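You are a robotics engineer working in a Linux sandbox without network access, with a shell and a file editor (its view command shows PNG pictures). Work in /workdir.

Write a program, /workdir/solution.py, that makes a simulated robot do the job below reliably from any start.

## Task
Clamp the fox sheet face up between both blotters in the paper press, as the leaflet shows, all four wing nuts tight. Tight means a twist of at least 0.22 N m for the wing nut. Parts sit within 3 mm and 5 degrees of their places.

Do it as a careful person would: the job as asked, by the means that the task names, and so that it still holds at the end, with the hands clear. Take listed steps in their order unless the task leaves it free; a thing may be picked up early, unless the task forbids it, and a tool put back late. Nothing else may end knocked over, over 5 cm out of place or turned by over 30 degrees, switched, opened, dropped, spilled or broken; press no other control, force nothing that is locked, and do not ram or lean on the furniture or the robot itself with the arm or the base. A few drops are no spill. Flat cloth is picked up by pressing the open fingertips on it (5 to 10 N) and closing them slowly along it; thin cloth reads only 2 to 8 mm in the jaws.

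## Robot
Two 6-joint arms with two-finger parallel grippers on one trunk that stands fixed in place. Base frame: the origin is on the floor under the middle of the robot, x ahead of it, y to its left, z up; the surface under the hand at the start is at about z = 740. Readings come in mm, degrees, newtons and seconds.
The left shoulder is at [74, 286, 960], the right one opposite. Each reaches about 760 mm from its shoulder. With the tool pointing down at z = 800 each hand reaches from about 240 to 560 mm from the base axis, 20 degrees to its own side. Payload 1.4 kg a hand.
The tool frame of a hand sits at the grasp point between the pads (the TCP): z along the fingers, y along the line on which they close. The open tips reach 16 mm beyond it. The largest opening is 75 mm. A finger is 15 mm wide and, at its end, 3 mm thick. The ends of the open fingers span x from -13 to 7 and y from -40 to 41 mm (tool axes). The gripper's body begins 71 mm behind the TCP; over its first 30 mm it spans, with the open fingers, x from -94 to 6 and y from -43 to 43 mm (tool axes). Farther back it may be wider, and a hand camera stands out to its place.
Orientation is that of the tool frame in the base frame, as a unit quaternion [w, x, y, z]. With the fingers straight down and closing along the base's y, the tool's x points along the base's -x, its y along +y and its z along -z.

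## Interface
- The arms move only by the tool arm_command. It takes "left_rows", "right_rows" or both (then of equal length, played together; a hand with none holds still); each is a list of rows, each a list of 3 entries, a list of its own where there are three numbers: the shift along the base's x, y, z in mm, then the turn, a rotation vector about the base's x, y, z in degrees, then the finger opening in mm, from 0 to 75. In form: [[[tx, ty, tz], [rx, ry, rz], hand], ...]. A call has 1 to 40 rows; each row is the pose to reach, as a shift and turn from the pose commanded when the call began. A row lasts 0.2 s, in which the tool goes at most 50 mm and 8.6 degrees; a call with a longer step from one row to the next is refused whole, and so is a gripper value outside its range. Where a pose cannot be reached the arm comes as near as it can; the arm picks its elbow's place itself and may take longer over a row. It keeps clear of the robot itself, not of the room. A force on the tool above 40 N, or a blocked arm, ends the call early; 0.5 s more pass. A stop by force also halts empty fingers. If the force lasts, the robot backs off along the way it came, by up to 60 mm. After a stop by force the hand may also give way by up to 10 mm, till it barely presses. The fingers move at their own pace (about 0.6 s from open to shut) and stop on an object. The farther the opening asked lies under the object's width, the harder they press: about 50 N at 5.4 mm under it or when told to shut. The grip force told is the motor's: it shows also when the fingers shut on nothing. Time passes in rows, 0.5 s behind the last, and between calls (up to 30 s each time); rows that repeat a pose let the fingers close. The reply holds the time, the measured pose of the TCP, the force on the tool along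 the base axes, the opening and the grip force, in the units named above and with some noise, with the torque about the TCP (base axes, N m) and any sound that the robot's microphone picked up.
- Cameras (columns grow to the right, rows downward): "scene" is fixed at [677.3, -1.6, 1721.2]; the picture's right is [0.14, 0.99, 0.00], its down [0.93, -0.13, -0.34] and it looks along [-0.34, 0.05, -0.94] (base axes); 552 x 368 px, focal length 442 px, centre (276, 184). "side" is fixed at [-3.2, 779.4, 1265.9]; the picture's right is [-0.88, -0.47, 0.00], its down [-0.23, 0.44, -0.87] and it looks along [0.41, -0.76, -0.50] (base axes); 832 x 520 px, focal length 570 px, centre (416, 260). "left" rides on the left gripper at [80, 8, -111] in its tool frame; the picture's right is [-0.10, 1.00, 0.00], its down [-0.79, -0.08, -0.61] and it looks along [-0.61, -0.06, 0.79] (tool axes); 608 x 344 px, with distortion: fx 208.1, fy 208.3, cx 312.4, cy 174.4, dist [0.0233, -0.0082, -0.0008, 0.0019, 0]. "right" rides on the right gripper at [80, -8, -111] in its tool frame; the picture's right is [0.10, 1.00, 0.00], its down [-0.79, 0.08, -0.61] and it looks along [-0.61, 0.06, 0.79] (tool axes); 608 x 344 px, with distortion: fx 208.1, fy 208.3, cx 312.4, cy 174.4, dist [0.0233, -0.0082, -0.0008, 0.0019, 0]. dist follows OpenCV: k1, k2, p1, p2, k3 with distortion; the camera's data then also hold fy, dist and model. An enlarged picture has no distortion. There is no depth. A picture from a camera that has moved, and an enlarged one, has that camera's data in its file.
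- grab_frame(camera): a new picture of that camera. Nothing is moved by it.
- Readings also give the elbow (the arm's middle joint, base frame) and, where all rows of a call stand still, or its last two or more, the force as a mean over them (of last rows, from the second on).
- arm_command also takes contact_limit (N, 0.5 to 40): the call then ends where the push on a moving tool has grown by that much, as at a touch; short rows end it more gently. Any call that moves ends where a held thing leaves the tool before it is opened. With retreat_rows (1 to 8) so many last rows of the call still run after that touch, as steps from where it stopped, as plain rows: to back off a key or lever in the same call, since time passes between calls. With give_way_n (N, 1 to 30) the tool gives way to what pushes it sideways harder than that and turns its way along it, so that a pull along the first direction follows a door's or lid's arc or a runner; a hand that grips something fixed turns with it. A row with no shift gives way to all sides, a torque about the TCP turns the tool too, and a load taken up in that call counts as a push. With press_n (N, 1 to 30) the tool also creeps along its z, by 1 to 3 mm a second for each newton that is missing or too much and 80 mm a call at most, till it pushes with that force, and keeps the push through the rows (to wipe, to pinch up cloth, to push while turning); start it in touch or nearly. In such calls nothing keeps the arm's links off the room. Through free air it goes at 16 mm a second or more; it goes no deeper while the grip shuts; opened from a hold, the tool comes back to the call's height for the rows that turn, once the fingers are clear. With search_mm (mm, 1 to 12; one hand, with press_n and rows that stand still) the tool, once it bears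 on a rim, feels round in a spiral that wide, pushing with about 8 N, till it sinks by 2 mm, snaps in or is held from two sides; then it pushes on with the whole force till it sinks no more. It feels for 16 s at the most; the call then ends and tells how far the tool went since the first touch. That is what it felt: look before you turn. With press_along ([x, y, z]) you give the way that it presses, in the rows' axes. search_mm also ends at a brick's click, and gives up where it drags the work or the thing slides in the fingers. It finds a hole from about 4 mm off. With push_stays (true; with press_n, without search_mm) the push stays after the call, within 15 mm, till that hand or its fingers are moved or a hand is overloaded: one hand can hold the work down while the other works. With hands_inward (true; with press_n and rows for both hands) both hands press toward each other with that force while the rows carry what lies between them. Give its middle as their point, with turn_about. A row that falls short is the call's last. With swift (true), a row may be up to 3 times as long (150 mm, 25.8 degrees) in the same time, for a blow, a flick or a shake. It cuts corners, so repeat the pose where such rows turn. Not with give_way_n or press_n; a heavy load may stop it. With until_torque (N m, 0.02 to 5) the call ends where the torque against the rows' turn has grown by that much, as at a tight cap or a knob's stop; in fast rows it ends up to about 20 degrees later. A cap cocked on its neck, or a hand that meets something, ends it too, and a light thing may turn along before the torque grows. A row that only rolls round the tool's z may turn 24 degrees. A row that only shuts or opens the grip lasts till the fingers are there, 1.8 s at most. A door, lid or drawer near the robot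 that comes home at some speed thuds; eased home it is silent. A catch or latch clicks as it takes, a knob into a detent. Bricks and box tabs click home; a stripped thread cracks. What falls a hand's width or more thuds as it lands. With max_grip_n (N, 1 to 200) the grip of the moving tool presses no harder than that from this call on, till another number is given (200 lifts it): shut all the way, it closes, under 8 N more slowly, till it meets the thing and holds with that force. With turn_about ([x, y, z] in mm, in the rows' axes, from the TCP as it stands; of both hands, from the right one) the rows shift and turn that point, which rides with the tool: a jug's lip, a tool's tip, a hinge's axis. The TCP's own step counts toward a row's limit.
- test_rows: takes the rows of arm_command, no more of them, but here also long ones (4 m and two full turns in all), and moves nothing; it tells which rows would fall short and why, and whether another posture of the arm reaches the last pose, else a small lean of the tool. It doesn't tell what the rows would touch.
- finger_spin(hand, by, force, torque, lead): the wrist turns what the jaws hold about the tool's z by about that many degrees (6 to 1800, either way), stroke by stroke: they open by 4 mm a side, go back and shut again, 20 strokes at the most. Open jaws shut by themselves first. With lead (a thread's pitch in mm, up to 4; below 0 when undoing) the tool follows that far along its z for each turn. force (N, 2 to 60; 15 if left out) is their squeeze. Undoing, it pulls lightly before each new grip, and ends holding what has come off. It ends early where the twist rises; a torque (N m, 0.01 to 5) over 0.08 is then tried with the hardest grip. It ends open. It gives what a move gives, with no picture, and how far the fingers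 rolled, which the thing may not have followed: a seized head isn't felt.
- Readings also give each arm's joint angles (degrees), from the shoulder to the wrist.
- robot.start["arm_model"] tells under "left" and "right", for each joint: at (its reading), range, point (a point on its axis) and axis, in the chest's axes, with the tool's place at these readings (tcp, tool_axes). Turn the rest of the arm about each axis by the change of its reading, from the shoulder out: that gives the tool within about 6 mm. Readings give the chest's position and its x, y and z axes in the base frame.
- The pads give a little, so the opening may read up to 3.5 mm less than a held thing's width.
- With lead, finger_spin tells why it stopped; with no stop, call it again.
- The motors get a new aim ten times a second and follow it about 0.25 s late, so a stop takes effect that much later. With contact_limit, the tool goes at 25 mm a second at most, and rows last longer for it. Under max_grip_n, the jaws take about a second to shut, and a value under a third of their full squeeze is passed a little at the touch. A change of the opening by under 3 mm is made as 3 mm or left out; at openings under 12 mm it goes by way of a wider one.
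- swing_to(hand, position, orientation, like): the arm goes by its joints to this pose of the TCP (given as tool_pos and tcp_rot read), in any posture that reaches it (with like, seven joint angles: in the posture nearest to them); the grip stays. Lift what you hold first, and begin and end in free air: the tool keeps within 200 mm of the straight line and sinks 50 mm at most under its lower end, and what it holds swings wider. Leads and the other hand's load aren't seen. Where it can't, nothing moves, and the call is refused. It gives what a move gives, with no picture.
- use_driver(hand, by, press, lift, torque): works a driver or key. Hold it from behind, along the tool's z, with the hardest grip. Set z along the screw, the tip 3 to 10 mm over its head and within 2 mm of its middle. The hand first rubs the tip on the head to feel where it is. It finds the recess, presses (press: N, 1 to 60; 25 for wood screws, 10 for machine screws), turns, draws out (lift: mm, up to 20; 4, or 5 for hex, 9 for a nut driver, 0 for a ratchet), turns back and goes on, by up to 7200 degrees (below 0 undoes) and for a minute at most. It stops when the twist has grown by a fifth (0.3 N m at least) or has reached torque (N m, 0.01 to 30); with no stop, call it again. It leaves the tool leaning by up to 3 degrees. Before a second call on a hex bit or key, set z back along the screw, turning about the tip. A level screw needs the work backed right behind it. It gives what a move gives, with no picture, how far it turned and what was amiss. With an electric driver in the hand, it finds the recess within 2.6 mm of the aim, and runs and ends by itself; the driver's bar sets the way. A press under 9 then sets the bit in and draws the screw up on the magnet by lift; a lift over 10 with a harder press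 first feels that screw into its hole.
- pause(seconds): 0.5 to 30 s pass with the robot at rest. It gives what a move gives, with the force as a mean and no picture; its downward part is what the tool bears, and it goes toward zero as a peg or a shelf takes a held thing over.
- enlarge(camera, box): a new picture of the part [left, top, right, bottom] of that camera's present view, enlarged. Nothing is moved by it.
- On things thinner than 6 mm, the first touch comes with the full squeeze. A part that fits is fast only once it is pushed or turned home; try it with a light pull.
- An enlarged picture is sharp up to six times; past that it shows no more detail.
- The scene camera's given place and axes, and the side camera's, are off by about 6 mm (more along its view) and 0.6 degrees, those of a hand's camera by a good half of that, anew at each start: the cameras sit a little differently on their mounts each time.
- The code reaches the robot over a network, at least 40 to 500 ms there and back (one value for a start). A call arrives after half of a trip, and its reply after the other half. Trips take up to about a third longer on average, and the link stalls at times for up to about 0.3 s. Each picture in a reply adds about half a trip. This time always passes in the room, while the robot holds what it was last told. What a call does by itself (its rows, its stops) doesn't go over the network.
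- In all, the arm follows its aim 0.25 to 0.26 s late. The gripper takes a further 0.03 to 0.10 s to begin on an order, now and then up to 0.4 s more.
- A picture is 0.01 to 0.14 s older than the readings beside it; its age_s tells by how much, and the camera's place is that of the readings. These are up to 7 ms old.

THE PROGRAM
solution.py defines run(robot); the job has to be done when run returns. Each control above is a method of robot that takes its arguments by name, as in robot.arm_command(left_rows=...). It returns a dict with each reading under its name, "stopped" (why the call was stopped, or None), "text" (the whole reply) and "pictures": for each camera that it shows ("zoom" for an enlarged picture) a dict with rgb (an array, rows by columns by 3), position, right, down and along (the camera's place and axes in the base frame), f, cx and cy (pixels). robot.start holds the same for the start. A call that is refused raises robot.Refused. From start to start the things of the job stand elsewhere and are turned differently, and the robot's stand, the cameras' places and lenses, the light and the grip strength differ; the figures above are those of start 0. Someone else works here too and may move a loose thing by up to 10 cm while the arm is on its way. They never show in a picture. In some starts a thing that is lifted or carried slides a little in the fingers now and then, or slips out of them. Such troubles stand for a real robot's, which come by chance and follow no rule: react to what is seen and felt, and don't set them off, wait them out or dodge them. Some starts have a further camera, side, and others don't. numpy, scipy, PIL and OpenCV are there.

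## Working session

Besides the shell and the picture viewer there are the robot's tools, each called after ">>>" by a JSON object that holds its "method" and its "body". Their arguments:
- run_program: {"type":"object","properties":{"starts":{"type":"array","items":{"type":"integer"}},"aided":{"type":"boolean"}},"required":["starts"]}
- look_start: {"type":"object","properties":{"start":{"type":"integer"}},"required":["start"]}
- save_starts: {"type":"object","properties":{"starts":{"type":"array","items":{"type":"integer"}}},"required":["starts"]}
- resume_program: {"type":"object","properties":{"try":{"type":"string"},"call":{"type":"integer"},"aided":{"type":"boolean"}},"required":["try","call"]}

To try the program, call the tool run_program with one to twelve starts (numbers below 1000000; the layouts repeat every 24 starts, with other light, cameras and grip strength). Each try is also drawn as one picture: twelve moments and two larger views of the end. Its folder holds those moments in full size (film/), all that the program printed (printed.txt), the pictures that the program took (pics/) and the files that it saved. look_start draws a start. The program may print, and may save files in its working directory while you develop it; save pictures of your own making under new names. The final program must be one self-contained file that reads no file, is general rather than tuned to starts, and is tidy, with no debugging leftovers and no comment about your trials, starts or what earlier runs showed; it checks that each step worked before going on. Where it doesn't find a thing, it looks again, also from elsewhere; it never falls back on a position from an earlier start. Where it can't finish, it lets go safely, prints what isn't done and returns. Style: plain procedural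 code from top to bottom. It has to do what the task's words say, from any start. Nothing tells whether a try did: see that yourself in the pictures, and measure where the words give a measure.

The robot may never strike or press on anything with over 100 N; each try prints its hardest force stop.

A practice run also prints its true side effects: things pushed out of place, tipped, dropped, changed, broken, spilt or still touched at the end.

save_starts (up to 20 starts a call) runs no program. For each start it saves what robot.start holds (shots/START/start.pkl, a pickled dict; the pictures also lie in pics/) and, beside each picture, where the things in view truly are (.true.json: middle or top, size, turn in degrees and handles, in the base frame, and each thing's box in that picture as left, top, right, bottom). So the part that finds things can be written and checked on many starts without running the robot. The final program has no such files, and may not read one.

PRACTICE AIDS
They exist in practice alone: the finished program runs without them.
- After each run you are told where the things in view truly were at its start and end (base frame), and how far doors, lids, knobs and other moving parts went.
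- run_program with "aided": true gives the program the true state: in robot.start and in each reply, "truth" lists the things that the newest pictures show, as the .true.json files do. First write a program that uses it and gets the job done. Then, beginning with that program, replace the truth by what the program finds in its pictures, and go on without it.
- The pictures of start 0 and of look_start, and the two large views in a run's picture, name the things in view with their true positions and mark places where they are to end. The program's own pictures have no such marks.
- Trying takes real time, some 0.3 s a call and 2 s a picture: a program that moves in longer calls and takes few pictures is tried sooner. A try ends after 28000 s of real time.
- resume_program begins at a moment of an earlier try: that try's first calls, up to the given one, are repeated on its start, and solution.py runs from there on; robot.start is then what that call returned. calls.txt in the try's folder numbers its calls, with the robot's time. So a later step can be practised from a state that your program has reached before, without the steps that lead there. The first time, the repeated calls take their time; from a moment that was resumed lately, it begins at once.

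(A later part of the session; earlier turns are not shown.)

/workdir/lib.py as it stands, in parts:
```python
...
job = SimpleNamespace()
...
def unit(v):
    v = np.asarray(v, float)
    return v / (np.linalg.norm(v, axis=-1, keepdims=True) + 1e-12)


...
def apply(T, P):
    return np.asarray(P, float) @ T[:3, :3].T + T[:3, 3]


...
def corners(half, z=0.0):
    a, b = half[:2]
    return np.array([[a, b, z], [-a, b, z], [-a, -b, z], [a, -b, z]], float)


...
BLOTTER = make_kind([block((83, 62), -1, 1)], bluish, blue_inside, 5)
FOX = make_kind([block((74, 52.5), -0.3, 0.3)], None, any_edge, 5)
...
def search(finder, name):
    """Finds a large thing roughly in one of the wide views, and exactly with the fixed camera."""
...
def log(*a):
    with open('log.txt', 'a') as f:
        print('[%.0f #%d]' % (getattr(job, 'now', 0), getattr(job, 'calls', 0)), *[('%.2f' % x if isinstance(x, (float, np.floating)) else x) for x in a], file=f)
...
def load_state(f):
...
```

View /workdir/pics/m.png

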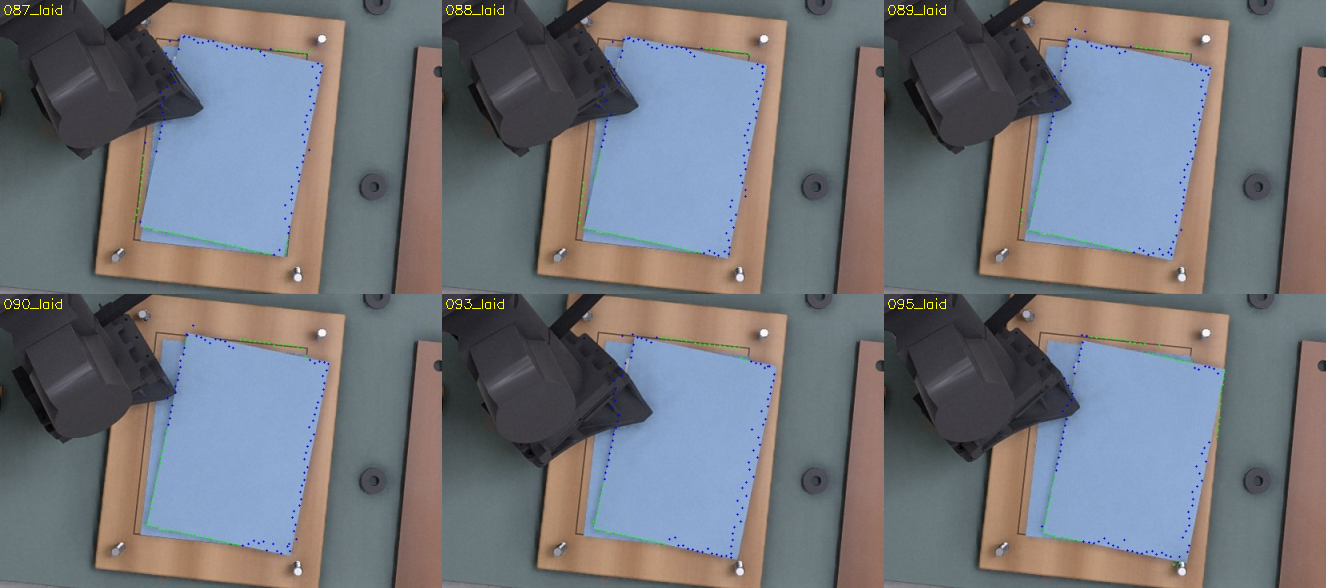

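```bash
cd /workdir && cat > t67.py <<'E'
from off import *
import re,glob,sys
rows=[]
for d in sorted(sum([glob.glob('runs/%s_start*'%a) for a in sys.argv[1:]],[])):
    L=open(d+'/log.txt').read().splitlines()
    try: i=[k for k,l in enumerate(L) if 'snapshot laid2' in l][0]
    except: continue
    load_state(d+'/state_laid2.pkl')
    T=job.sheets[2].T;fwd=-T[:3,1]
    for l in L[i:]:
        if '_laid 2' in l: o=np.array(re.search(r'\[([^\]]*)\]',l.split('_laid')[1])[1].split(),float); break
    w=job.base[:3,:3]@np.r_[o[:2],0]
    dr=[l for l in L[:i] if '_drift' in l][-1]; dr=np.array(re.search(r'\[([^\]]*)\]',dr.split('_drift')[1])[1].split(),float)
    t=[l for l in L[:i] if 'touch [' in l][-1]; t=np.array(re.search(r'\[([^\]]*)\]',t.split('touch')[1])[1].split(),float)
    n=sum('slide with' in l for l in L[i:])
    edge=apply(T,-62*Y)+t[:3]
    rim=(apply(job.sheets[0].T,corners(BLOTTER.half))@fwd);rim=np.sort(rim)[2:]-edge@fwd
    fox=(apply(job.sheets[1].T,corners(FOX.half))@fwd);fox=edge@fwd-np.sort(fox)[2:]
    sight=unit(edge-job.scene_pose[:3,3])
    rows.append((rim.mean(),'%s rim %4.1f %4.1f fox %4.1f %4.1f dz %4.1f tz %4.1f tilt %4.1f %4.1f sight %5.2f => %5.1f %5.1f %5.1f n%d'%(d[5:].ljust(12),*rim,*fox,dr[2],t[2],t[3],t[4],sight@fwd,w@fwd,np.cross(fwd,w)[2],o[2],n)))
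for r in sorted(rows): print(r[1])
E
python3 t67.py 060 061 064 074
```

```text
074_start123 rim -4.2 -2.2 fox 11.8 10.8 dz -1.3 tz  2.5 tilt -0.1 -0.1 sight  0.19 =>  12.7   1.4   0.9 n1
074_start135 rim -5.7 -0.8 fox 13.9  9.5 dz  6.1 tz -0.8 tilt -0.1  0.0 sight -0.01 =>   0.5   3.0  -1.9 n1
074_start111 rim -4.2 -0.8 fox 13.3  9.3 dz  5.5 tz  0.2 tilt  0.1 -0.5 sight  0.01 =>  -0.8  12.5 -10.4 n16
074_start128 rim -2.9 -1.7 fox 11.8 10.0 dz  1.7 tz  2.2 tilt  0.0  0.1 sight  0.12 =>  12.5   1.5   0.3 n1
074_start144 rim -5.5  2.1 fox 11.6  9.4 dz  2.2 tz  0.2 tilt -0.7 -0.3 sight  0.00 =>   0.4  -0.1  -0.8 n0
074_start136 rim -1.2 -0.6 fox  9.4  7.7 dz  4.0 tz -3.0 tilt -0.6  0.1 sight -0.13 =>   8.5  -0.2  -0.2 n1
074_start137 rim -3.0  1.3 fox 12.4  9.1 dz  0.7 tz  0.0 tilt -0.6  0.1 sight  0.03 =>   6.7   3.7  -5.7 n4
074_start149 rim -0.4  0.4 fox  9.6  9.4 dz  1.3 tz  6.0 tilt  0.2 -0.4 sight  0.05 =>   9.5  -0.3  -0.4 n6
074_start134 rim  0.0  0.6 fox 10.9  8.9 dz  1.0 tz  0.2 tilt -0.5  0.3 sight -0.08 =>  -2.0   1.2  -0.6 n1
074_start133 rim -0.0  1.2 fox 10.0  8.7 dz  1.9 tz -2.8 tilt -0.2  0.1 sight  0.16 =>  -0.3   1.3  -0.6 n1
064_start114 rim -0.3  1.7 fox  8.8  7.7 dz  0.3 tz  4.5 tilt  0.1 -0.3 sight  0.20 =>   2.2  -1.2   0.7 n1
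074_start132 rim  0.4  1.6 fox  9.4  8.5 dz -0.5 tz  2.1 tilt -0.1  0.0 sight -0.18 =>   8.5  -1.5   0.9 n1
074_start121 rim  0.5  1.7 fox  8.5  8.0 dz -0.6 tz  4.5 tilt  0.1 -0.1 sight  0.19 =>   9.1  -2.5   1.1 n1
064_start109 rim -0.4  2.8 fox  7.8  7.6 dz  1.5 tz -0.9 tilt -0.1  0.1 sight -0.05 =>  -0.9   2.6  -1.2 n1
060_start90  rim  0.2  2.2 fox  9.3  7.5 dz -0.1 tz  4.1 tilt -0.2 -0.5 sight  0.18 =>   4.3  -1.3   1.7 n1
060_start85  rim  0.9  2.1 fox  8.3  6.5 dz  1.9 tz  0.6 tilt -0.1 -0.1 sight  0.01 =>  10.8  12.1   0.5 n2
060_start93  rim  0.5  2.8 fox  7.9  7.2 dz  0.8 tz  2.3 tilt -0.1 -0.3 sight  0.03 =>   0.2   0.4  -0.1 n0
064_start115 rim  1.4  2.6 fox  9.3  7.7 dz  1.2 tz  2.3 tilt  0.4  0.2 sight -0.09 =>  -3.5  -0.2   0.5 n1
061_start99  rim  1.6  2.6 fox  8.1  6.4 dz  0.5 tz  2.5 tilt -0.2  0.1 sight  0.31 =>  -4.8   2.3  -0.9 n1
060_start87  rim  0.6  3.8 fox  8.5  5.2 dz  5.4 tz -2.4 tilt -0.1  0.1 sight  0.04 => -13.5   6.4  -0.9 n3
060_start84  rim  1.2  3.2 fox  6.9  6.7 dz -1.4 tz  2.2 tilt  0.1  0.1 sight -0.06 =>  -4.0   1.4  -0.8 n1
064_start116 rim  2.0  2.5 fox  7.0  6.3 dz -1.1 tz  4.1 tilt -0.1  0.3 sight -0.07 =>   2.5   0.0   0.7 n1
061_start102 rim  1.2  3.5 fox  8.3  6.0 dz  2.5 tz  0.6 tilt  0.5  0.3 sight -0.13 =>  -1.3   0.1   0.7 n1
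060_start86  rim  1.9  2.8 fox  9.3  6.5 dz -1.1 tz  3.3 tilt  0.2  0.1 sight -0.25 =>   2.8   4.2  -1.3 n1
061_start96  rim -0.2  5.0 fox  7.5  5.5 dz  2.0 tz -1.8 tilt -0.2  0.5 sight -0.20 =>   2.2   1.5  -0.4 n1
061_start98  rim  0.6  4.4 fox  9.0  3.9 dz  1.9 tz -0.1 tilt -0.5  0.2 sight  0.02 =>  -3.2  -1.3   1.0 n1
064_start110 rim  2.1  2.9 fox  6.9  6.7 dz  0.1 tz  4.1 tilt  0.0 -0.6 sight -0.23 =>   4.0  -1.1  -0.1 n1
061_start107 rim  1.2  3.9 fox  6.6  6.3 dz  1.0 tz -0.6 tilt -0.4  0.5 sight  0.19 =>  -2.6   0.6   1.0 n1
060_start89  rim  1.9  3.4 fox  7.3  6.2 dz  0.4 tz  2.0 tilt  0.4 -0.1 sight -0.07 =>   1.0   1.7  -1.7 n1
061_start97  rim  2.2  3.4 fox  8.0  6.9 dz  2.3 tz  2.6 tilt  0.1 -0.1 sight -0.19 =>  -2.2  -1.5   0.4 n2
061_start104 rim  0.8  5.3 fox  7.3  6.6 dz -0.7 tz  3.1 tilt -0.1 -0.5 sight  0.01 =>   8.0   0.6  -1.0 n1
060_start94  rim  2.8  3.3 fox  8.3  6.1 dz -0.1 tz  2.0 tilt -0.1  0.4 sight -0.10 =>  -4.0  -0.7  -0.2 n1
061_start103 rim  3.0  3.3 fox  6.7  5.6 dz  1.4 tz -0.3 tilt -0.3  0.2 sight -0.09 =>   4.6   0.7   1.3 n1
064_start108 rim  2.5  3.9 fox  6.5  4.4 dz  0.7 tz  3.1 tilt -0.4 -0.1 sight  0.00 =>   3.6  -1.4   1.6 n1
064_start112 rim  2.2  4.2 fox  7.0  5.7 dz  2.0 tz -0.5 tilt -0.2  0.1 sight -0.17 =>   2.2  -1.8   1.5 n1
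060_start88  rim  2.4  4.1 fox  7.6  6.0 dz  2.0 tz  1.0 tilt  0.1 -0.1 sight -0.18 =>  -3.9  -0.1  -0.2 n1
064_start117 rim  1.1  5.4 fox  7.4  6.3 dz  0.7 tz  2.4 tilt -0.2 -0.0 sight  0.11 =>   3.3   0.0   0.7 n1
060_start92  rim  1.6  5.1 fox  7.6  7.4 dz -0.5 tz  0.7 tilt -0.2  0.4 sight -0.23 =>   3.7   0.7   0.9 n1
061_start106 rim  2.8  4.0 fox  7.4  6.6 dz  0.8 tz  3.0 tilt  0.1 -0.1 sight -0.12 =>  -3.6  -1.9   0.4 n4
064_start111 rim  0.3  6.6 fox  9.0  2.8 dz  5.0 tz -2.4 tilt -0.4 -0.3 sight  0.01 => -19.1   4.7  -0.9 n15
064_start113 rim  2.9  4.3 fox  6.3  5.9 dz -8.1 tz  2.9 tilt  0.1  0.0 sight -0.68 =>   2.5   3.3  -1.5 n1
060_start91  rim  2.7  4.7 fox  6.6  5.3 dz  1.2 tz  2.1 tilt -0.2  0.2 sight -0.56 =>   0.2   1.2  -0.0 n1
061_start105 rim  3.7  3.9 fox  8.6  6.6 dz  0.9 tz  0.9 tilt -0.1  0.2 sight -0.06 =>  -2.4  -0.5   0.7 n1
061_start101 rim  2.8  4.8 fox  8.2  5.3 dz  1.7 tz  2.4 tilt -0.0 -0.1 sight -0.02 =>  11.7   1.8   1.0 n1
060_start95  rim  4.0  4.3 fox  5.2  5.0 dz  0.5 tz  2.4 tilt -0.1  0.3 sight  0.13 =>   4.2   3.5   0.9 n1
064_start119 rim  3.8  5.0 fox  6.3  5.8 dz  0.5 tz  1.0 tilt -0.1 -0.1 sight  0.12 =>   6.4   0.2  -0.4 n1
064_start118 rim  4.1  5.0 fox  6.3  4.6 dz -0.8 tz  0.7 tilt -0.6  0.4 sight  0.25 =>  -3.0  -1.5  -0.6 n1
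061_start100 rim  1.6  7.9 fox  5.0  4.7 dz  0.6 tz -0.4 tilt -0.5  0.2 sight  0.10 =>  -2.7   0.1  -0.8 n1
```

```bash
cd /workdir && wc -l src/*.py && cat src/h_sheets.py
```

```text
   128 src/a_geom.py
   406 src/b_arm.py
   179 src/c_vis.py
   213 src/d_shapes.py
   109 src/dev.py
   377 src/e_survey.py
    76 src/f_cal.py
   115 src/g_grip.py
   456 src/h_sheets.py
   179 src/i_plate.py
   244 src/j_small.py
   198 src/k_nuts.py
   266 src/l_moving.py
   272 src/m_steps.py
  3218 total
# ---------------------------------------------------------------- sheets

SHEET_OPENING, SHEET_BITE = 26, 28
# The lower finger lets a sheet sink between these openings, until its end is this high over the stack.
EASING_OPENINGS, FINGER_CLEAR = (42, 66), 3.5
# Let go at this tilt, a sheet is neither drawn along by the finger nor pushed away by it.
NEUTRAL_TILT = 36
# The first two sheets are laid this much short, as they move on a little when they leave the finger.
LAID_SHORT = (1.0, 1.2)
# The edge of the upper blotter is set down this far beyond the fox sheet, which it would otherwise drag along.
BEYOND_FOX = 9.0
# A sheet is slid with the nearly shut fingers, whose lowest corner presses on it; on wood it needs more force.
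SLIDING_OPENING, SLIDING_FORCES, HARDEST_SLIDING = 4, (4.0, 1.5, 1.5), 8.0
SLIDING_CORNERS = np.array(list(itertools.product((6.0, -5.5), (5, -5), [16])))
# The joints that slide it, and the friction of the leaning wrist in degrees.
SLIDING_JOINTS, WRIST_DRAG = [1, 3, 4], 1.6
# How far from its middle, on the mean, a sliding sheet rubs on what lies under it.
RUB_RADIUS = 55


def stack_height(count):
    return sum(2 * sheet.kind.half[2] for sheet in job.sheets[:count])


def sheet_places(index):
    """The poses in which the sheet may be laid on the base; a blotter may lie either way up."""
    kind, fox = job.sheets[index].kind, job.sheets[1]
    for yaw, flip in itertools.product((0, 180), (0,) if kind is FOX else (0, 180)):
        place = job.base @ flat(0, 0, stack_height(index) + kind.half[2], yaw) @ pose(rot(Y, flip), 0 * Z)
        if index < 2:
            yield place @ flat(0, LAID_SHORT[index], 0)
        else:
            fox_edge = apply(inv(place) @ fox.T, corners(FOX.half))[:, 1].min()
            yield place @ flat(0, np.clip(fox_edge - BEYOND_FOX + kind.half[1], -5, 1), 0)


def propped(place, kind, tilt):
    """The sheet with its far edge at its place and its held edge raised."""
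    return turned(place, apply(place, -kind.half[1] * Y), unit(np.cross(place[:3, 1], Z)), tilt)


def on_show(index, place, tilt):
    """The two poses in which the held sheet is measured; a blotter's edge does not show against the other blotter."""
    wanted, ahead = propped(place, job.sheets[index].kind, tilt), -place[:3, 1] * (index == 2)
    return shifted(wanted, 20 * ahead + 30 * Z), shifted(wanted, 6 * ahead + 11 * Z)


def sheet_grip(kind, side, lean):
    """The tool in the sheet's axes, holding the middle of its top edge."""
    R = np.c_[side * X, side * Z, -Y] @ rot(Y, -lean)
    return pose(R, (kind.half[1] - SHEET_BITE) * Y - R @ (16 * Z))


def lower_finger(R, opening):
    """From the TCP to the end of the lower finger: the middle of its inner face, and how much lower it reaches."""
    return R @ [0, -np.sign(R[2, 1]) * opening / 2, 16], 3 * abs(R[2, 1]) + 6 * abs(R[2, 0])


def easing_down(place, kind, hold, tilt):
    """The tool pose in which the opened lower finger holds the sheet's edge by its very end, just over the stack."""
    R, up_finger = (propped(place, kind, tilt) @ inv(hold))[:3, :3], propped(place, kind, tilt)[:3, 1]
    tip, under = lower_finger(R, EASING_OPENINGS[1])
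    last = np.degrees((FINGER_CLEAR + under + 7 * up_finger[2]) / (2 * kind.half[1]))
    return pose(R, apply(propped(place, kind, last), kind.half[1] * Y) - 7 * up_finger - tip)


def way_out(T, place):
    return [shifted(T, back * place[:3, 1] + up * Z) for back, up in ((13, 3), (22, 9), (22, 40))]


def plan_laying(arm, index, grip):
    """The rating, the place and the tilt for each way to lay a sheet that is held so."""
    kind, options = job.sheets[index].kind, []
    skip = [name_of(other) for other in job.sheets[:index + 1]]
    for place in sheet_places(index):
        for tilt in sorted(range(28, 78, 4), key=lambda tilt: abs(tilt - NEUTRAL_TILT)):
            held = propped(place, kind, tilt) @ grip
            low = easing_down(place, kind, inv(grip), tilt)
            poses = [low] + way_out(low, place)
            room = room_along(arm, [held, on_show(index, place, tilt)[0] @ grip] + poses)
            if (room > 2 and posture_ok(arm, held, 4, 8, skip)
                    and all(posture_ok(arm, T, 72, 7, skip + ["base"]) for T in poses)):
                options.append((min(room, 8) - abs(tilt - NEUTRAL_TILT), place, tilt))
                break
    return options


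def plan_sheet(index):
    """The arm and the grip that lay this sheet best, with room to spare."""
    sheet, options = job.sheets[index], []
    skip = [name_of(other) for other in job.sheets[:index + 1]]
    for arm, side, lean in itertools.product(job.arms, (1, -1), (-12, 0, 12, 24, 36, 46)):
        grip = sheet_grip(sheet.kind, side, lean)
        room = room_along(arm, [sheet.T @ grip, shifted(sheet.T @ grip, 50 * Z)])
        if room > 2 and posture_ok(arm, sheet.T @ grip, SHEET_OPENING, 6, skip):
            options += [(rating + min(room - 8, 0) - abs(lean) / 4 - 2 * arm.side + whim(), arm, grip)
                        for rating, _, _ in plan_laying(arm, index, grip)]
    if not options:
        raise Trouble("no hand can bring the sheet to the press")
    return max(options, key=lambda o: o[0])[1:]


def take_sheet(arm, sheet, grip):
    above = shifted(sheet.T @ grip, 50 * Z)
    beside = shifted(above, 55 * sheet.T[:3, 2])
    travel(arm, beside if posture_ok(arm, beside, SHEET_OPENING, 10) else above, SHEET_OPENING)
    view = hand_view(arm, apply(sheet.T, sheet.kind.body[0]), 15)
    view.screens.append(apply(sheet.T, block((56, 18), 0, 12) - (sheet.kind.half[1] - 9) * Y))
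    guesses = [shifted(sheet.T, aside * sheet.T[:3, 2]) for aside in (0, 5, -5, 10, -10)]
    T, found = best_fit(view, sheet.kind, guesses, 5, [6, 6, 2, 1, 0.7, 3])
    show("sheet", view, between(sheet.T, T), found)  # DEV
    if found < 0.4:
        raise Trouble("a sheet is not where it was seen")
    sheet.T = T
    checked(glide(arm, shifted(T @ grip, 50 * Z), shifted(T @ grip, 38 * Z)))
    settle(arm, shifted(T @ grip, 38 * Z), 2.5)
    checked(glide(arm, T @ grip, speed=10))
    settle(arm, T @ grip, 1.2)
    take_hold(arm, sheet, 2 * sheet.kind.half[2])
    checked(rise(arm, 50, 12))


def see_held_sheet(arm):
    """Measures over the base how the sheet lies in the hand, and tells how far it has slid.

    Along its line of sight the camera tells little. A sheet that is missed time and again has fallen.
    """
    sheet, expected, pinch = arm.held, tool_pose(arm) @ arm.hold, apply(tool_pose(arm), 10 * Z)
    near = [(0, y, 0) for y in (0, -8, 8, -16)]
    far = itertools.product(range(-42, 43, 12), (0, -10, 10, -20), range(-20, 21, 10))
    for pad, slips, enough in ((25, near, 0.6), (70, far, 0.45)):
        view = scene_view(apply(expected, sheet.kind.body[0]), pad)
        if sheet is job.sheets[2]:
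            mark_decoy(view, apply(job.sheets[0].T, corners(BLOTTER.half)), 3)
        guesses = [turned(expected @ flat(x, y, 0), pinch, expected[:3, 2], turn) for x, y, turn in slips]
        T, found = best_fit(view, sheet.kind, guesses, 6, [5, 5, 0.02, 1, 1, 3])
        show("held", view, between(expected, T), found)  # DEV
        if found > enough:
            sight = unit(T[:3, 3] - view.T[:3, 3])
            off_plane = (T[:3, 3] - expected[:3, 3]) @ expected[:3, 2]
            carry(arm, inv(tool_pose(arm)) @ shifted(T, -0.7 * sight * off_plane / (sight @ expected[:3, 2])))
            return np.linalg.norm(between(expected, tool_pose(arm) @ arm.hold))
    if job.setbacks > 1 and progress() <= job.reached:
        let_go(arm, SHEET_OPENING, "laid")
        sheet.T = job.base @ flat(0, 0, stack_height(job.stacked + 1))
    raise Trouble("the sheet is not in the hand as it was")


def check_base():
    """Makes sure with the fixed camera that the base, as far as it shows, still stands where it did."""
    view = scene_view(apply(job.base, corners(PRESS)), 15)
    view.screens += [apply(tool_pose(arm) @ arm.hold, arm.held.kind.body[0]) for arm in job.arms if arm.held]
    T, found = fit(view, job.base, RIMMED_BASE, [3, 3, 0.02, 0.02, 0.02, 1], [8, 5, 3])
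    show("base", view, between(job.base, T), found)  # DEV
    if found < 0.25 or np.linalg.norm(between(job.base, T)) > (3.5 if found < 0.6 else 1.5):
        raise Trouble("the base is not where it was")


def height_error(arm):
    """How much higher the fingertips are than the arm's model says, going by the base in the hand's camera."""
    view, tip = hand_view(arm, apply(job.base, corners(PRESS)), 10), apply(tool_pose(arm), 16 * Z)
    view.screens.append(apply(tool_pose(arm) @ arm.hold, arm.held.kind.body[0]))
    guesses = [shifted(job.base, 6 * way) for way in (0 * Z, Z, -Z, X, -X, Y, -Y)]
    seen, found = best_fit(view, RIMMED_BASE, guesses, 6, [6, 6, 6, 1.5, 1.5, 1.5], 0.75)
    show("drift", view, apply(job.base @ inv(seen), tip) - tip, between(seen, job.base)[3:], found, hold=arm.hold)  # DEV
    return np.clip((apply(job.base @ inv(seen), tip) - tip)[2], -8, 5) if found > 0.4 else -3


def ease_down(arm, place, tilt, error):
    """Lets the held edge sink on the lower finger, at last by the opening alone: a falling sheet shifts the others."""
    sheet, low = arm.held, easing_down(place, arm.held.kind, arm.hold, tilt)
    let_go(arm, EASING_OPENINGS[0], "laid")
    sheet.T = place
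    checked(glide(arm, low, speed=10))
    above = between(low, tool_pose(arm))[2] + error
    if above > 4.5:
        dip(arm, above - 2)
        above = between(low, tool_pose(arm))[2] + error
    log("ease", between(low, tool_pose(arm)), above)  # DEV
    fingers(arm, EASING_OPENINGS[1] + 2 * above / abs(low[2, 1]))
    checked(glide(arm, *way_out(tool_pose(arm), place), speed=6))


def lay_sheet(arm, index):
    """Holds the sheet's far edge just over its line, lets the near edge down and draws the finger out."""
    sheet = arm.held
    for _ in range(3):
        options = plan_laying(arm, index, inv(arm.hold))
        if not options:
            raise Trouble("the hand cannot lay the sheet as it holds it")
        _, place, tilt = max(options, key=lambda o: o[0])
        log("PLAN", arm.name, tilt, inv(arm.hold)[:3, 2])  # DEV
        high, low = on_show(index, place, tilt)
        travel(arm, high @ inv(arm.hold))
        if see_held_sheet(arm) < 15:
            break
    check_base()
    checked(glide(arm, low @ inv(arm.hold), speed=10))
    settle(arm, low @ inv(arm.hold), 1.2, 3)
    error, wanted = height_error(arm), propped(place, sheet.kind, tilt)
    see_held_sheet(arm)
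    checked(glide(arm, shifted(wanted, (2.5 - max(0, error)) * Z) @ inv(arm.hold), speed=4))
    log("touch", between(wanted, tool_pose(arm) @ arm.hold), arm.force)  # DEV
    ease_down(arm, place, tilt, error)
    park(arm)


def rough_offset(view, index):
    """About where a laid blotter is, by the blue that it shows; blue over the lower one's margin tells nothing."""
    image, shown = top_down(view, BASE_Z)
    if index:
        lower, fox = (box_distance(sheet.T, (*sheet.kind.half[:2], 99), map_points(BASE_Z)) for sheet in job.sheets[:2])
        shown &= (lower > 1) | (fox < -1)
    yaws, near = heading(job.base[:3, 0]) + np.arange(-24, 25, 2), np.linalg.norm(MAP - job.base[:2, 3], axis=2) < 80
    for T in rectangles((2 * bluish(image) - 1) * shown, BLOTTER.half[:2], BASE_Z, yaws, near, 1):
        T = inv(job.base) @ T
        return np.r_[T[:2, 3], heading(T[:3, 0])]
    raise Trouble("a sheet is not on the base")


def without_wood(view):
    """The view with the base's wood, its shades and its outline evenly light, and with what is blue dark."""
    wood = sample(view.image, project(view, apply(job.base, along_sides(corners(np.subtract(PRESS, 6)), 20)[0])))
    blue = view.image[..., 2:] - view.image[..., :1] * np.percentile(wood[:, 2] / (wood[:, 0] + 1), 35)
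    return altered(view, image=np.clip(120 - blue, 0, 120).repeat(3, 2).astype("f4"))


def see_laid(index, afresh):
    """Measures a laid sheet's offset from its place (shift and turn in the base's axes); tells whether it was seen.

    The upper blotter shows a clear edge only where it juts over the lower one, elsewhere a faint shade.
    """
    sheet = job.sheets[index]
    level = job.base @ flat(0, 0, stack_height(index + 1) - sheet.kind.half[2])
    view = scene_view(apply(level, corners(sheet.kind.half)), 35)
    reach = 24 if afresh and sheet.kind is FOX else 7
    if afresh and sheet.kind is BLOTTER:
        sheet.offset = rough_offset(view, index)
        log("rough", sheet.offset)  # DEV
    P, D = along_sides(corners(sheet.kind.half), 30)
    normals = np.cross(D, Z)
    effects = np.c_[normals[:, :2], np.radians(np.cross(P, normals)[:, 2])]
    shown = in_sight(view, apply(level, P)) & uncovered(view.T[:3, 3], apply(level, P), view.screens, 4)

    def seen(view, rule):
        expected, span = level @ flat(*sheet.offset[:2], 0, sheet.offset[2]), reach * pixels_per_mm(view, level)
        spots, _, strength = find_edges(view, expected, P, D, rule, span)
        job.last_fit = view, spots, strength * shown, strength * shown  # DEV
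        jut = ((apply(inv(level), back_project(view, spots, level[2, 3])) - P) * normals).sum(1)
        return jut, strength * shown / max(shown.sum(), 40)

    clear_jut, clear = seen(view, blue_outside) if sheet.kind is FOX else seen(without_wood(view), dark_inside)
    faint_jut, faint = seen(view, shaded_outside) if index == 2 else (0, 0 * clear)
    beneath = effects @ job.sheets[0].offset if index == 2 else -99
    best = sheet.offset
    for step, count in ((1, reach), (0.15, 8)):
        shifts = np.arange(-count, count + 1) * step
        offsets = best + np.array(list(itertools.product(shifts, shifts, np.arange(-8, 9) * step * 0.6)))
        juts = offsets @ effects.T
        score = (np.exp(-((np.maximum(juts, beneath) - clear_jut) / (0.6 + step)) ** 2 / 2) @ clear
                 + (np.exp(-((juts - faint_jut) / (0.6 + step)) ** 2 / 2) * (juts < beneath - 1)) @ faint / 2)
        best = offsets[np.argmax(score - 0.002 * np.linalg.norm(offsets - sheet.offset, axis=1))]
    show("laid", view, index, best, score.max(), shown.sum())  # DEV
    if score.max() > 0.3:
        sheet.offset, sheet.T = best, level @ flat(*best[:2], 0, best[2])
    return score.max() > 0.3


def sheet_offset(index):
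    check_base()
    if not see_laid(index, True):
        raise Trouble("a sheet is not on the base")
    return job.sheets[index].offset


def amiss(offset):
    """The shift of a sheet with this offset, and as much of its turn, in radians, as is worth correcting."""
    return offset * [1, 1, 0], np.radians(offset[2] - np.clip(offset[2], -1.5, 1.5))


def way_home(offset, spot):
    """The shift that takes a spot of a sheet with this offset to where the spot belongs."""
    shift, turn = amiss(offset)
    return -shift - turn * np.cross(Z, spot)


def left_askew(offset, spot):
    """How many mm the sheet is still out of place, by its turn about the spot, when that spot is drawn home."""
    shift, turn = amiss(offset)
    return abs(RUB_RADIUS ** 2 * turn - np.cross(spot, shift)[2]) / np.hypot(RUB_RADIUS, np.linalg.norm(spot))


def touching_corner(R):
    """From the TCP to the lowest point of the nearly shut fingers."""
    points = SLIDING_CORNERS @ R.T
    return points[points[:, 2] < points[:, 2].min() + 1].mean(0)


def sliding_step(arm, q, corner, shift):
    """The change of the sliding joints that shifts the touching corner so."""
    step = np.zeros(6)
    step[SLIDING_JOINTS] = np.linalg.solve(levers(arm, q + arm.errors[:6], corner)[SLIDING_JOINTS].T, shift)
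    return step


def sliding_room(arm, q, skip):
    """The room that the hand has to spare in this posture, with a wide berth for the studs."""
    T = true_pose(arm, q)
    others = [name for name in obstacles() if not name.startswith("stud")]
    return min(room_for(arm, T, SLIDING_OPENING, skip, lift=25), clearance(tool_balls(T, SLIDING_OPENING), others) - 9)


def sliding_poses(sheet, spot):
    """The rating, the arm and the tool pose of each way to put the fingertips on the spot.

    The hand leans far over, so that the soft wrist keeps the touch light, with its camera to one side.
    """
    skip = [name_of(other) for other in job.sheets if other.state == "laid"]
    outline = apply(sheet.T, along_sides(corners(sheet.kind.half), 8)[0])
    point, shift = apply(sheet.T, spot + sheet.kind.half[2] * Z), job.base[:3, :3] @ way_home(sheet.offset, spot)
    for arm, lean, turn in itertools.product(job.arms, (28, 34, 40, 46, 52), (-105, -92, -80, 80, 92, 105)):
        outward = unit((point - arm.root) * [1, 1, 0])
        R = rot(np.cross(outward, Z), lean) @ pointing_down(heading(outward) + turn)
        corner = touching_corner(R)
        T = pose(R, point - corner)
        q, room = joints_for(arm, T)
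        if room > 4:
            end = q + sliding_step(arm, q, corner, unit(shift) * min(np.linalg.norm(shift) + 4, 16))
            room = min(sliding_room(arm, q, skip), sliding_room(arm, end, skip))
        if room > 0 and joints_for(arm, T)[1] > 4:
            shown = uncovered(job.scene_pose[:3, 3], outline, arm_bodies(arm, q), 4).reshape(2, 2, -1)
            slope = np.degrees(np.arcsin(unit(levers(arm, q, corner)[3])[2]))
            yield (min(room, 10) - abs(abs(slope) - 38) / 2 + 2 * shown.sum((0, 2)).min()
                   - 3 * max(0, outward @ unit(shift)) + (point - sheet.T[:3, 3]) @ shift / 150 + whim(), arm, T)


def plan_sliding(sheet):
    """The spot, the arm and the tool pose with which a laid sheet is best drawn to its place."""
    spots = np.array(list(itertools.product((-50, -25, 0, 25, 50), (-34, -17, 0, 17, 34), [0])), float)
    options, tried = [], 0
    for spot in sorted(spots, key=lambda spot: left_askew(sheet.offset, spot)):
        poses = list(sliding_poses(sheet, spot))
        options += [(rating - 7 * max(0.7, left_askew(sheet.offset, spot)), spot, arm, T) for rating, arm, T in poses]
        tried += bool(poses)
        if tried == 8:
            break
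    if not options:
        raise Trouble("no hand can reach a sheet that is out of place")
    return max(options, key=lambda o: o[0])[1:]


def bearing(arm, q):
    """The joint command under which the tool at q bears its burden and no joint is urged on."""
    return q + arm.sag - SOFTNESS * load_torques(arm, q)


def touch_lightly(arm, height):
    """Swings the fingertips down by the wrist until they rest on something, as is expected with the TCP that high."""
    arm.burden, lead = 1.5 * Z, WRIST_DRAG
    for _ in range(18):
        before = tool_pose(arm)[2, 3]
        checked(send(arm, joint_rows(arm, [bearing(arm, arm.q) + lead * np.eye(6)[3]], 3)))
        if before - tool_pose(arm)[2, 3] < 0.8:
            if before < height + 2.5 or lead > WRIST_DRAG + 1.2:
                return
            lead += 0.7
    raise Trouble("the fingertips did not get down on the sheet")


def draw_home(arm, index, spot, corner):
    """Draws the sheet under the fingertips step by step, and presses harder where it does not follow them."""
    sheet, each, goal = job.sheets[index], np.arange(6), arm.q.copy()
    leads = np.outer([0, 1, -1], FRICTION_BAND)
    leads[:, 3] = WRIST_DRAG, WRIST_DRAG, 0
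    fingertip, slipped, least = tool_pose(arm)[:3, :3].T @ corner, 0 * Z, 1.5
    arm.burden = SLIDING_FORCES[index] * Z
    for _ in range(20):
        home = job.base[:3, :3] @ way_home(sheet.offset, spot)
        near_edge = (np.abs(spot + slipped @ sheet.T[:3, :3]) > sheet.kind.half - 10)[:2].any()
        if np.linalg.norm(home) < 0.7 or np.linalg.norm(slipped) > 20 or near_edge:
            break
        step = sliding_step(arm, arm.q, corner, unit(home) * np.clip(0.8 * np.linalg.norm(home), least, 5))
        way = (np.sign(step) * (np.abs(step) > [1, 0.06, 1, 0.2, 0.1, 1])).astype(int)
        goal[SLIDING_JOINTS] = (arm.q + step)[SLIDING_JOINTS]
        tip_was, spot_was = apply(tool_pose(arm), fingertip), apply(sheet.T, spot)
        q0 = arm.q  # DEV
        checked(send(arm, joint_rows(arm, [bearing(arm, goal) + leads[way, each]], 2)))
        leads[way, each] += 0.6 * (goal - arm.q) * np.abs(way) * (each != 3)
        if not see_laid(index, False):
            break
        followed = apply(sheet.T, spot) - spot_was
        slip = (apply(tool_pose(arm), fingertip) - tip_was - followed) * [1, 1, 0]
        slipped, least = slipped + slip, 1.5 * (np.linalg.norm(followed) < 0.3)
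        if slip @ unit(home) > 1.2 and np.linalg.norm(slipped) > 3:
            arm.burden = min(1.4 * arm.burden[2], HARDEST_SLIDING) * Z
        outward = unit((tool_pose(arm)[:3, 3] - arm.root) * [1, 1, 0])  # DEV
        log("  drag", np.array([home @ outward, np.cross(outward, home)[2]]), "want", step[SLIDING_JOINTS], "got", (arm.q - q0)[:5], "e", (inverse(arm, arm.command)[0] - arm.q)[SLIDING_JOINTS], "slip", np.array([slip @ outward, np.cross(outward, slip)[2]]), arm.burden[2])  # DEV
    log("slid", sheet.offset, np.linalg.norm(slipped), arm.burden[2])  # DEV


def slide_sheet(index):
    """Rests the fingertips on a laid sheet and draws it toward its place under the fixed camera."""
    sheet = job.sheets[index]
    spot, arm, T = plan_sliding(sheet)
    q, corner = joints_for(arm, T)[0], touching_corner(T[:3, :3])
    log("slide with", arm.name, spot[:2], left_askew(sheet.offset, spot), T[:3, 2], q, sheet.offset)  # DEV
    lift = np.eye(6)[3] / levers(arm, q, corner)[3, 2]
    travel(arm, shifted(true_pose(arm, q + 10 * lift), 15 * Z), SLIDING_OPENING)
    checked(glide(arm, true_pose(arm, q + 10 * lift), speed=8))
    touch_lightly(arm, T[2, 3])
    log("touched", between(T, tool_pose(arm)), arm.q - q)  # DEV
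    if see_laid(index, False):
        draw_home(arm, index, spot, corner)
    checked(send(arm, joint_rows(arm, [bearing(arm, arm.q)], 4)))
    arm.burden = 0 * Z
    checked(send(arm, joint_rows(arm, [bearing(arm, arm.q + 12 * lift)], 4)))
    checked(rise(arm, 25, 8))
    park(arm)


def true_up(index):
    """Measures a laid sheet and slides it to its place where that is needed."""
    for shift, turn in ((1.2, 2.5), (1.2, 2.8), (1.2, 3), (1.5, 3), (1.5, 3.2), (1.8, 3.4), (2.1, 3.6), (2.4, 3.8)):
        offset = sheet_offset(index)
        if np.hypot(*offset[:2]) < shift and abs(offset[2]) < turn:
            return
        slide_sheet(index)
        rel("blotter", "fox sheet")  # DEV
    raise Trouble("a sheet could not be brought to its place")


def check_face(sheet):
    points = apply(sheet.T, box_points((60, 40, 0), 2))
    view = scene_view(points, 5)
    colours = sample(view.image, project(view, points))
    if np.mean(contrast(colours, np.percentile(colours, 90, axis=0)) > 0.12) < 0.04:
        raise Trouble("the fox sheet does not lie face up")


def stack_sheets():
    for index, sheet in enumerate(job.sheets):
        if sheet.state == "racked":
            arm, grip = plan_sheet(index)
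            take_sheet(arm, sheet, grip)
        if sheet.state == "held":
            lay_sheet(holder_of(sheet), index)
            rel("blotter", "fox sheet"); snapshot("laid%d" % index)  # DEV
        if index == job.stacked:
            true_up(index)
            if sheet.kind is FOX:
                check_face(sheet)
                see_laid(0, False)
            job.stacked += 1
    rel("blotter", "fox sheet"); snapshot("sheets")  # DEV
```

```bash
cd /workdir && python3 t67.py 060 061 064 074 2>&1 | tail -70; cat t67.py
```

```text
074_start123 rim -4.2 -2.2 fox 11.8 10.8 dz -1.3 tz  2.5 tilt -0.1 -0.1 sight  0.19 =>  12.7   1.4   0.9 n1
074_start135 rim -5.7 -0.8 fox 13.9  9.5 dz  6.1 tz -0.8 tilt -0.1  0.0 sight -0.01 =>   0.5   3.0  -1.9 n1
074_start111 rim -4.2 -0.8 fox 13.3  9.3 dz  5.5 tz  0.2 tilt  0.1 -0.5 sight  0.01 =>  -0.8  12.5 -10.4 n16
074_start128 rim -2.9 -1.7 fox 11.8 10.0 dz  1.7 tz  2.2 tilt  0.0  0.1 sight  0.12 =>  12.5   1.5   0.3 n1
074_start144 rim -5.5  2.1 fox 11.6  9.4 dz  2.2 tz  0.2 tilt -0.7 -0.3 sight  0.00 =>   0.4  -0.1  -0.8 n0
074_start136 rim -1.2 -0.6 fox  9.4  7.7 dz  4.0 tz -3.0 tilt -0.6  0.1 sight -0.13 =>   8.5  -0.2  -0.2 n1
074_start137 rim -3.0  1.3 fox 12.4  9.1 dz  0.7 tz  0.0 tilt -0.6  0.1 sight  0.03 =>   6.7   3.7  -5.7 n4
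074_start149 rim -0.4  0.4 fox  9.6  9.4 dz  1.3 tz  6.0 tilt  0.2 -0.4 sight  0.05 =>   9.5  -0.3  -0.4 n6
074_start134 rim  0.0  0.6 fox 10.9  8.9 dz  1.0 tz  0.2 tilt -0.5  0.3 sight -0.08 =>  -2.0   1.2  -0.6 n1
074_start133 rim -0.0  1.2 fox 10.0  8.7 dz  1.9 tz -2.8 tilt -0.2  0.1 sight  0.16 =>  -0.3   1.3  -0.6 n1
064_start114 rim -0.3  1.7 fox  8.8  7.7 dz  0.3 tz  4.5 tilt  0.1 -0.3 sight  0.20 =>   2.2  -1.2   0.7 n1
074_start132 rim  0.4  1.6 fox  9.4  8.5 dz -0.5 tz  2.1 tilt -0.1  0.0 sight -0.18 =>   8.5  -1.5   0.9 n1
074_start121 rim  0.5  1.7 fox  8.5  8.0 dz -0.6 tz  4.5 tilt  0.1 -0.1 sight  0.19 =>   9.1  -2.5   1.1 n1
064_start109 rim -0.4  2.8 fox  7.8  7.6 dz  1.5 tz -0.9 tilt -0.1  0.1 sight -0.05 =>  -0.9   2.6  -1.2 n1
060_start90  rim  0.2  2.2 fox  9.3  7.5 dz -0.1 tz  4.1 tilt -0.2 -0.5 sight  0.18 =>   4.3  -1.3   1.7 n1
060_start85  rim  0.9  2.1 fox  8.3  6.5 dz  1.9 tz  0.6 tilt -0.1 -0.1 sight  0.01 =>  10.8  12.1   0.5 n2
060_start93  rim  0.5  2.8 fox  7.9  7.2 dz  0.8 tz  2.3 tilt -0.1 -0.3 sight  0.03 =>   0.2   0.4  -0.1 n0
064_start115 rim  1.4  2.6 fox  9.3  7.7 dz  1.2 tz  2.3 tilt  0.4  0.2 sight -0.09 =>  -3.5  -0.2   0.5 n1
061_start99  rim  1.6  2.6 fox  8.1  6.4 dz  0.5 tz  2.5 tilt -0.2  0.1 sight  0.31 =>  -4.8   2.3  -0.9 n1
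060_start87  rim  0.6  3.8 fox  8.5  5.2 dz  5.4 tz -2.4 tilt -0.1  0.1 sight  0.04 => -13.5   6.4  -0.9 n3
060_start84  rim  1.2  3.2 fox  6.9  6.7 dz -1.4 tz  2.2 tilt  0.1  0.1 sight -0.06 =>  -4.0   1.4  -0.8 n1
064_start116 rim  2.0  2.5 fox  7.0  6.3 dz -1.1 tz  4.1 tilt -0.1  0.3 sight -0.07 =>   2.5   0.0   0.7 n1
061_start102 rim  1.2  3.5 fox  8.3  6.0 dz  2.5 tz  0.6 tilt  0.5  0.3 sight -0.13 =>  -1.3   0.1   0.7 n1
060_start86  rim  1.9  2.8 fox  9.3  6.5 dz -1.1 tz  3.3 tilt  0.2  0.1 sight -0.25 =>   2.8   4.2  -1.3 n1
061_start96  rim -0.2  5.0 fox  7.5  5.5 dz  2.0 tz -1.8 tilt -0.2  0.5 sight -0.20 =>   2.2   1.5  -0.4 n1
061_start98  rim  0.6  4.4 fox  9.0  3.9 dz  1.9 tz -0.1 tilt -0.5  0.2 sight  0.02 =>  -3.2  -1.3   1.0 n1
064_start110 rim  2.1  2.9 fox  6.9  6.7 dz  0.1 tz  4.1 tilt  0.0 -0.6 sight -0.23 =>   4.0  -1.1  -0.1 n1
061_start107 rim  1.2  3.9 fox  6.6  6.3 dz  1.0 tz -0.6 tilt -0.4  0.5 sight  0.19 =>  -2.6   0.6   1.0 n1
060_start89  rim  1.9  3.4 fox  7.3  6.2 dz  0.4 tz  2.0 tilt  0.4 -0.1 sight -0.07 =>   1.0   1.7  -1.7 n1
061_start97  rim  2.2  3.4 fox  8.0  6.9 dz  2.3 tz  2.6 tilt  0.1 -0.1 sight -0.19 =>  -2.2  -1.5   0.4 n2
061_start104 rim  0.8  5.3 fox  7.3  6.6 dz -0.7 tz  3.1 tilt -0.1 -0.5 sight  0.01 =>   8.0   0.6  -1.0 n1
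060_start94  rim  2.8  3.3 fox  8.3  6.1 dz -0.1 tz  2.0 tilt -0.1  0.4 sight -0.10 =>  -4.0  -0.7  -0.2 n1
061_start103 rim  3.0  3.3 fox  6.7  5.6 dz  1.4 tz -0.3 tilt -0.3  0.2 sight -0.09 =>   4.6   0.7   1.3 n1
064_start108 rim  2.5  3.9 fox  6.5  4.4 dz  0.7 tz  3.1 tilt -0.4 -0.1 sight  0.00 =>   3.6  -1.4   1.6 n1
064_start112 rim  2.2  4.2 fox  7.0  5.7 dz  2.0 tz -0.5 tilt -0.2  0.1 sight -0.17 =>   2.2  -1.8   1.5 n1
060_start88  rim  2.4  4.1 fox  7.6  6.0 dz  2.0 tz  1.0 tilt  0.1 -0.1 sight -0.18 =>  -3.9  -0.1  -0.2 n1
064_start117 rim  1.1  5.4 fox  7.4  6.3 dz  0.7 tz  2.4 tilt -0.2 -0.0 sight  0.11 =>   3.3   0.0   0.7 n1
060_start92  rim  1.6  5.1 fox  7.6  7.4 dz -0.5 tz  0.7 tilt -0.2  0.4 sight -0.23 =>   3.7   0.7   0.9 n1
061_start106 rim  2.8  4.0 fox  7.4  6.6 dz  0.8 tz  3.0 tilt  0.1 -0.1 sight -0.12 =>  -3.6  -1.9   0.4 n4
064_start111 rim  0.3  6.6 fox  9.0  2.8 dz  5.0 tz -2.4 tilt -0.4 -0.3 sight  0.01 => -19.1   4.7  -0.9 n15
064_start113 rim  2.9  4.3 fox  6.3  5.9 dz -8.1 tz  2.9 tilt  0.1  0.0 sight -0.68 =>   2.5   3.3  -1.5 n1
060_start91  rim  2.7  4.7 fox  6.6  5.3 dz  1.2 tz  2.1 tilt -0.2  0.2 sight -0.56 =>   0.2   1.2  -0.0 n1
061_start105 rim  3.7  3.9 fox  8.6  6.6 dz  0.9 tz  0.9 tilt -0.1  0.2 sight -0.06 =>  -2.4  -0.5   0.7 n1
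061_start101 rim  2.8  4.8 fox  8.2  5.3 dz  1.7 tz  2.4 tilt -0.0 -0.1 sight -0.02 =>  11.7   1.8   1.0 n1
060_start95  rim  4.0  4.3 fox  5.2  5.0 dz  0.5 tz  2.4 tilt -0.1  0.3 sight  0.13 =>   4.2   3.5   0.9 n1
064_start119 rim  3.8  5.0 fox  6.3  5.8 dz  0.5 tz  1.0 tilt -0.1 -0.1 sight  0.12 =>   6.4   0.2  -0.4 n1
064_start118 rim  4.1  5.0 fox  6.3  4.6 dz -0.8 tz  0.7 tilt -0.6  0.4 sight  0.25 =>  -3.0  -1.5  -0.6 n1
061_start100 rim  1.6  7.9 fox  5.0  4.7 dz  0.6 tz -0.4 tilt -0.5  0.2 sight  0.10 =>  -2.7   0.1  -0.8 n1
from off import *
import re,glob,sys
rows=[]
for d in sorted(sum([glob.glob('runs/%s_start*'%a) for a in sys.argv[1:]],[])):
    L=open(d+'/log.txt').read().splitlines()
    try: i=[k for k,l in enumerate(L) if 'snapshot laid2' in l][0]
    except: continue
    load_state(d+'/state_laid2.pkl')
    T=job.sheets[2].T;fwd=-T[:3,1]
    for l in L[i:]:
        if '_laid 2' in l: o=np.array(re.search(r'\[([^\]]*)\]',l.split('_laid')[1])[1].split(),float); break
    w=job.base[:3,:3]@np.r_[o[:2],0]
    dr=[l for l in L[:i] if '_drift' in l][-1]; dr=np.array(re.search(r'\[([^\]]*)\]',dr.split('_drift')[1])[1].split(),float)
    t=[l for l in L[:i] if 'touch [' in l][-1]; t=np.array(re.search(r'\[([^\]]*)\]',t.split('touch')[1])[1].split(),float)
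    n=sum('slide with' in l for l in L[i:])
    edge=apply(T,-62*Y)+t[:3]
    rim=(apply(job.sheets[0].T,corners(BLOTTER.half))@fwd);rim=np.sort(rim)[2:]-edge@fwd
    fox=(apply(job.sheets[1].T,corners(FOX.half))@fwd);fox=edge@fwd-np.sort(fox)[2:]
    sight=unit(edge-job.scene_pose[:3,3])
    rows.append((rim.mean(),'%s rim %4.1f %4.1f fox %4.1f %4.1f dz %4.1f tz %4.1f tilt %4.1f %4.1f sight %5.2f => %5.1f %5.1f %5.1f n%d'%(d[5:].ljust(12),*rim,*fox,dr[2],t[2],t[3],t[4],sight@fwd,w@fwd,np.cross(fwd,w)[2],o[2],n)))
for r in sorted(rows): print(r[1])
```

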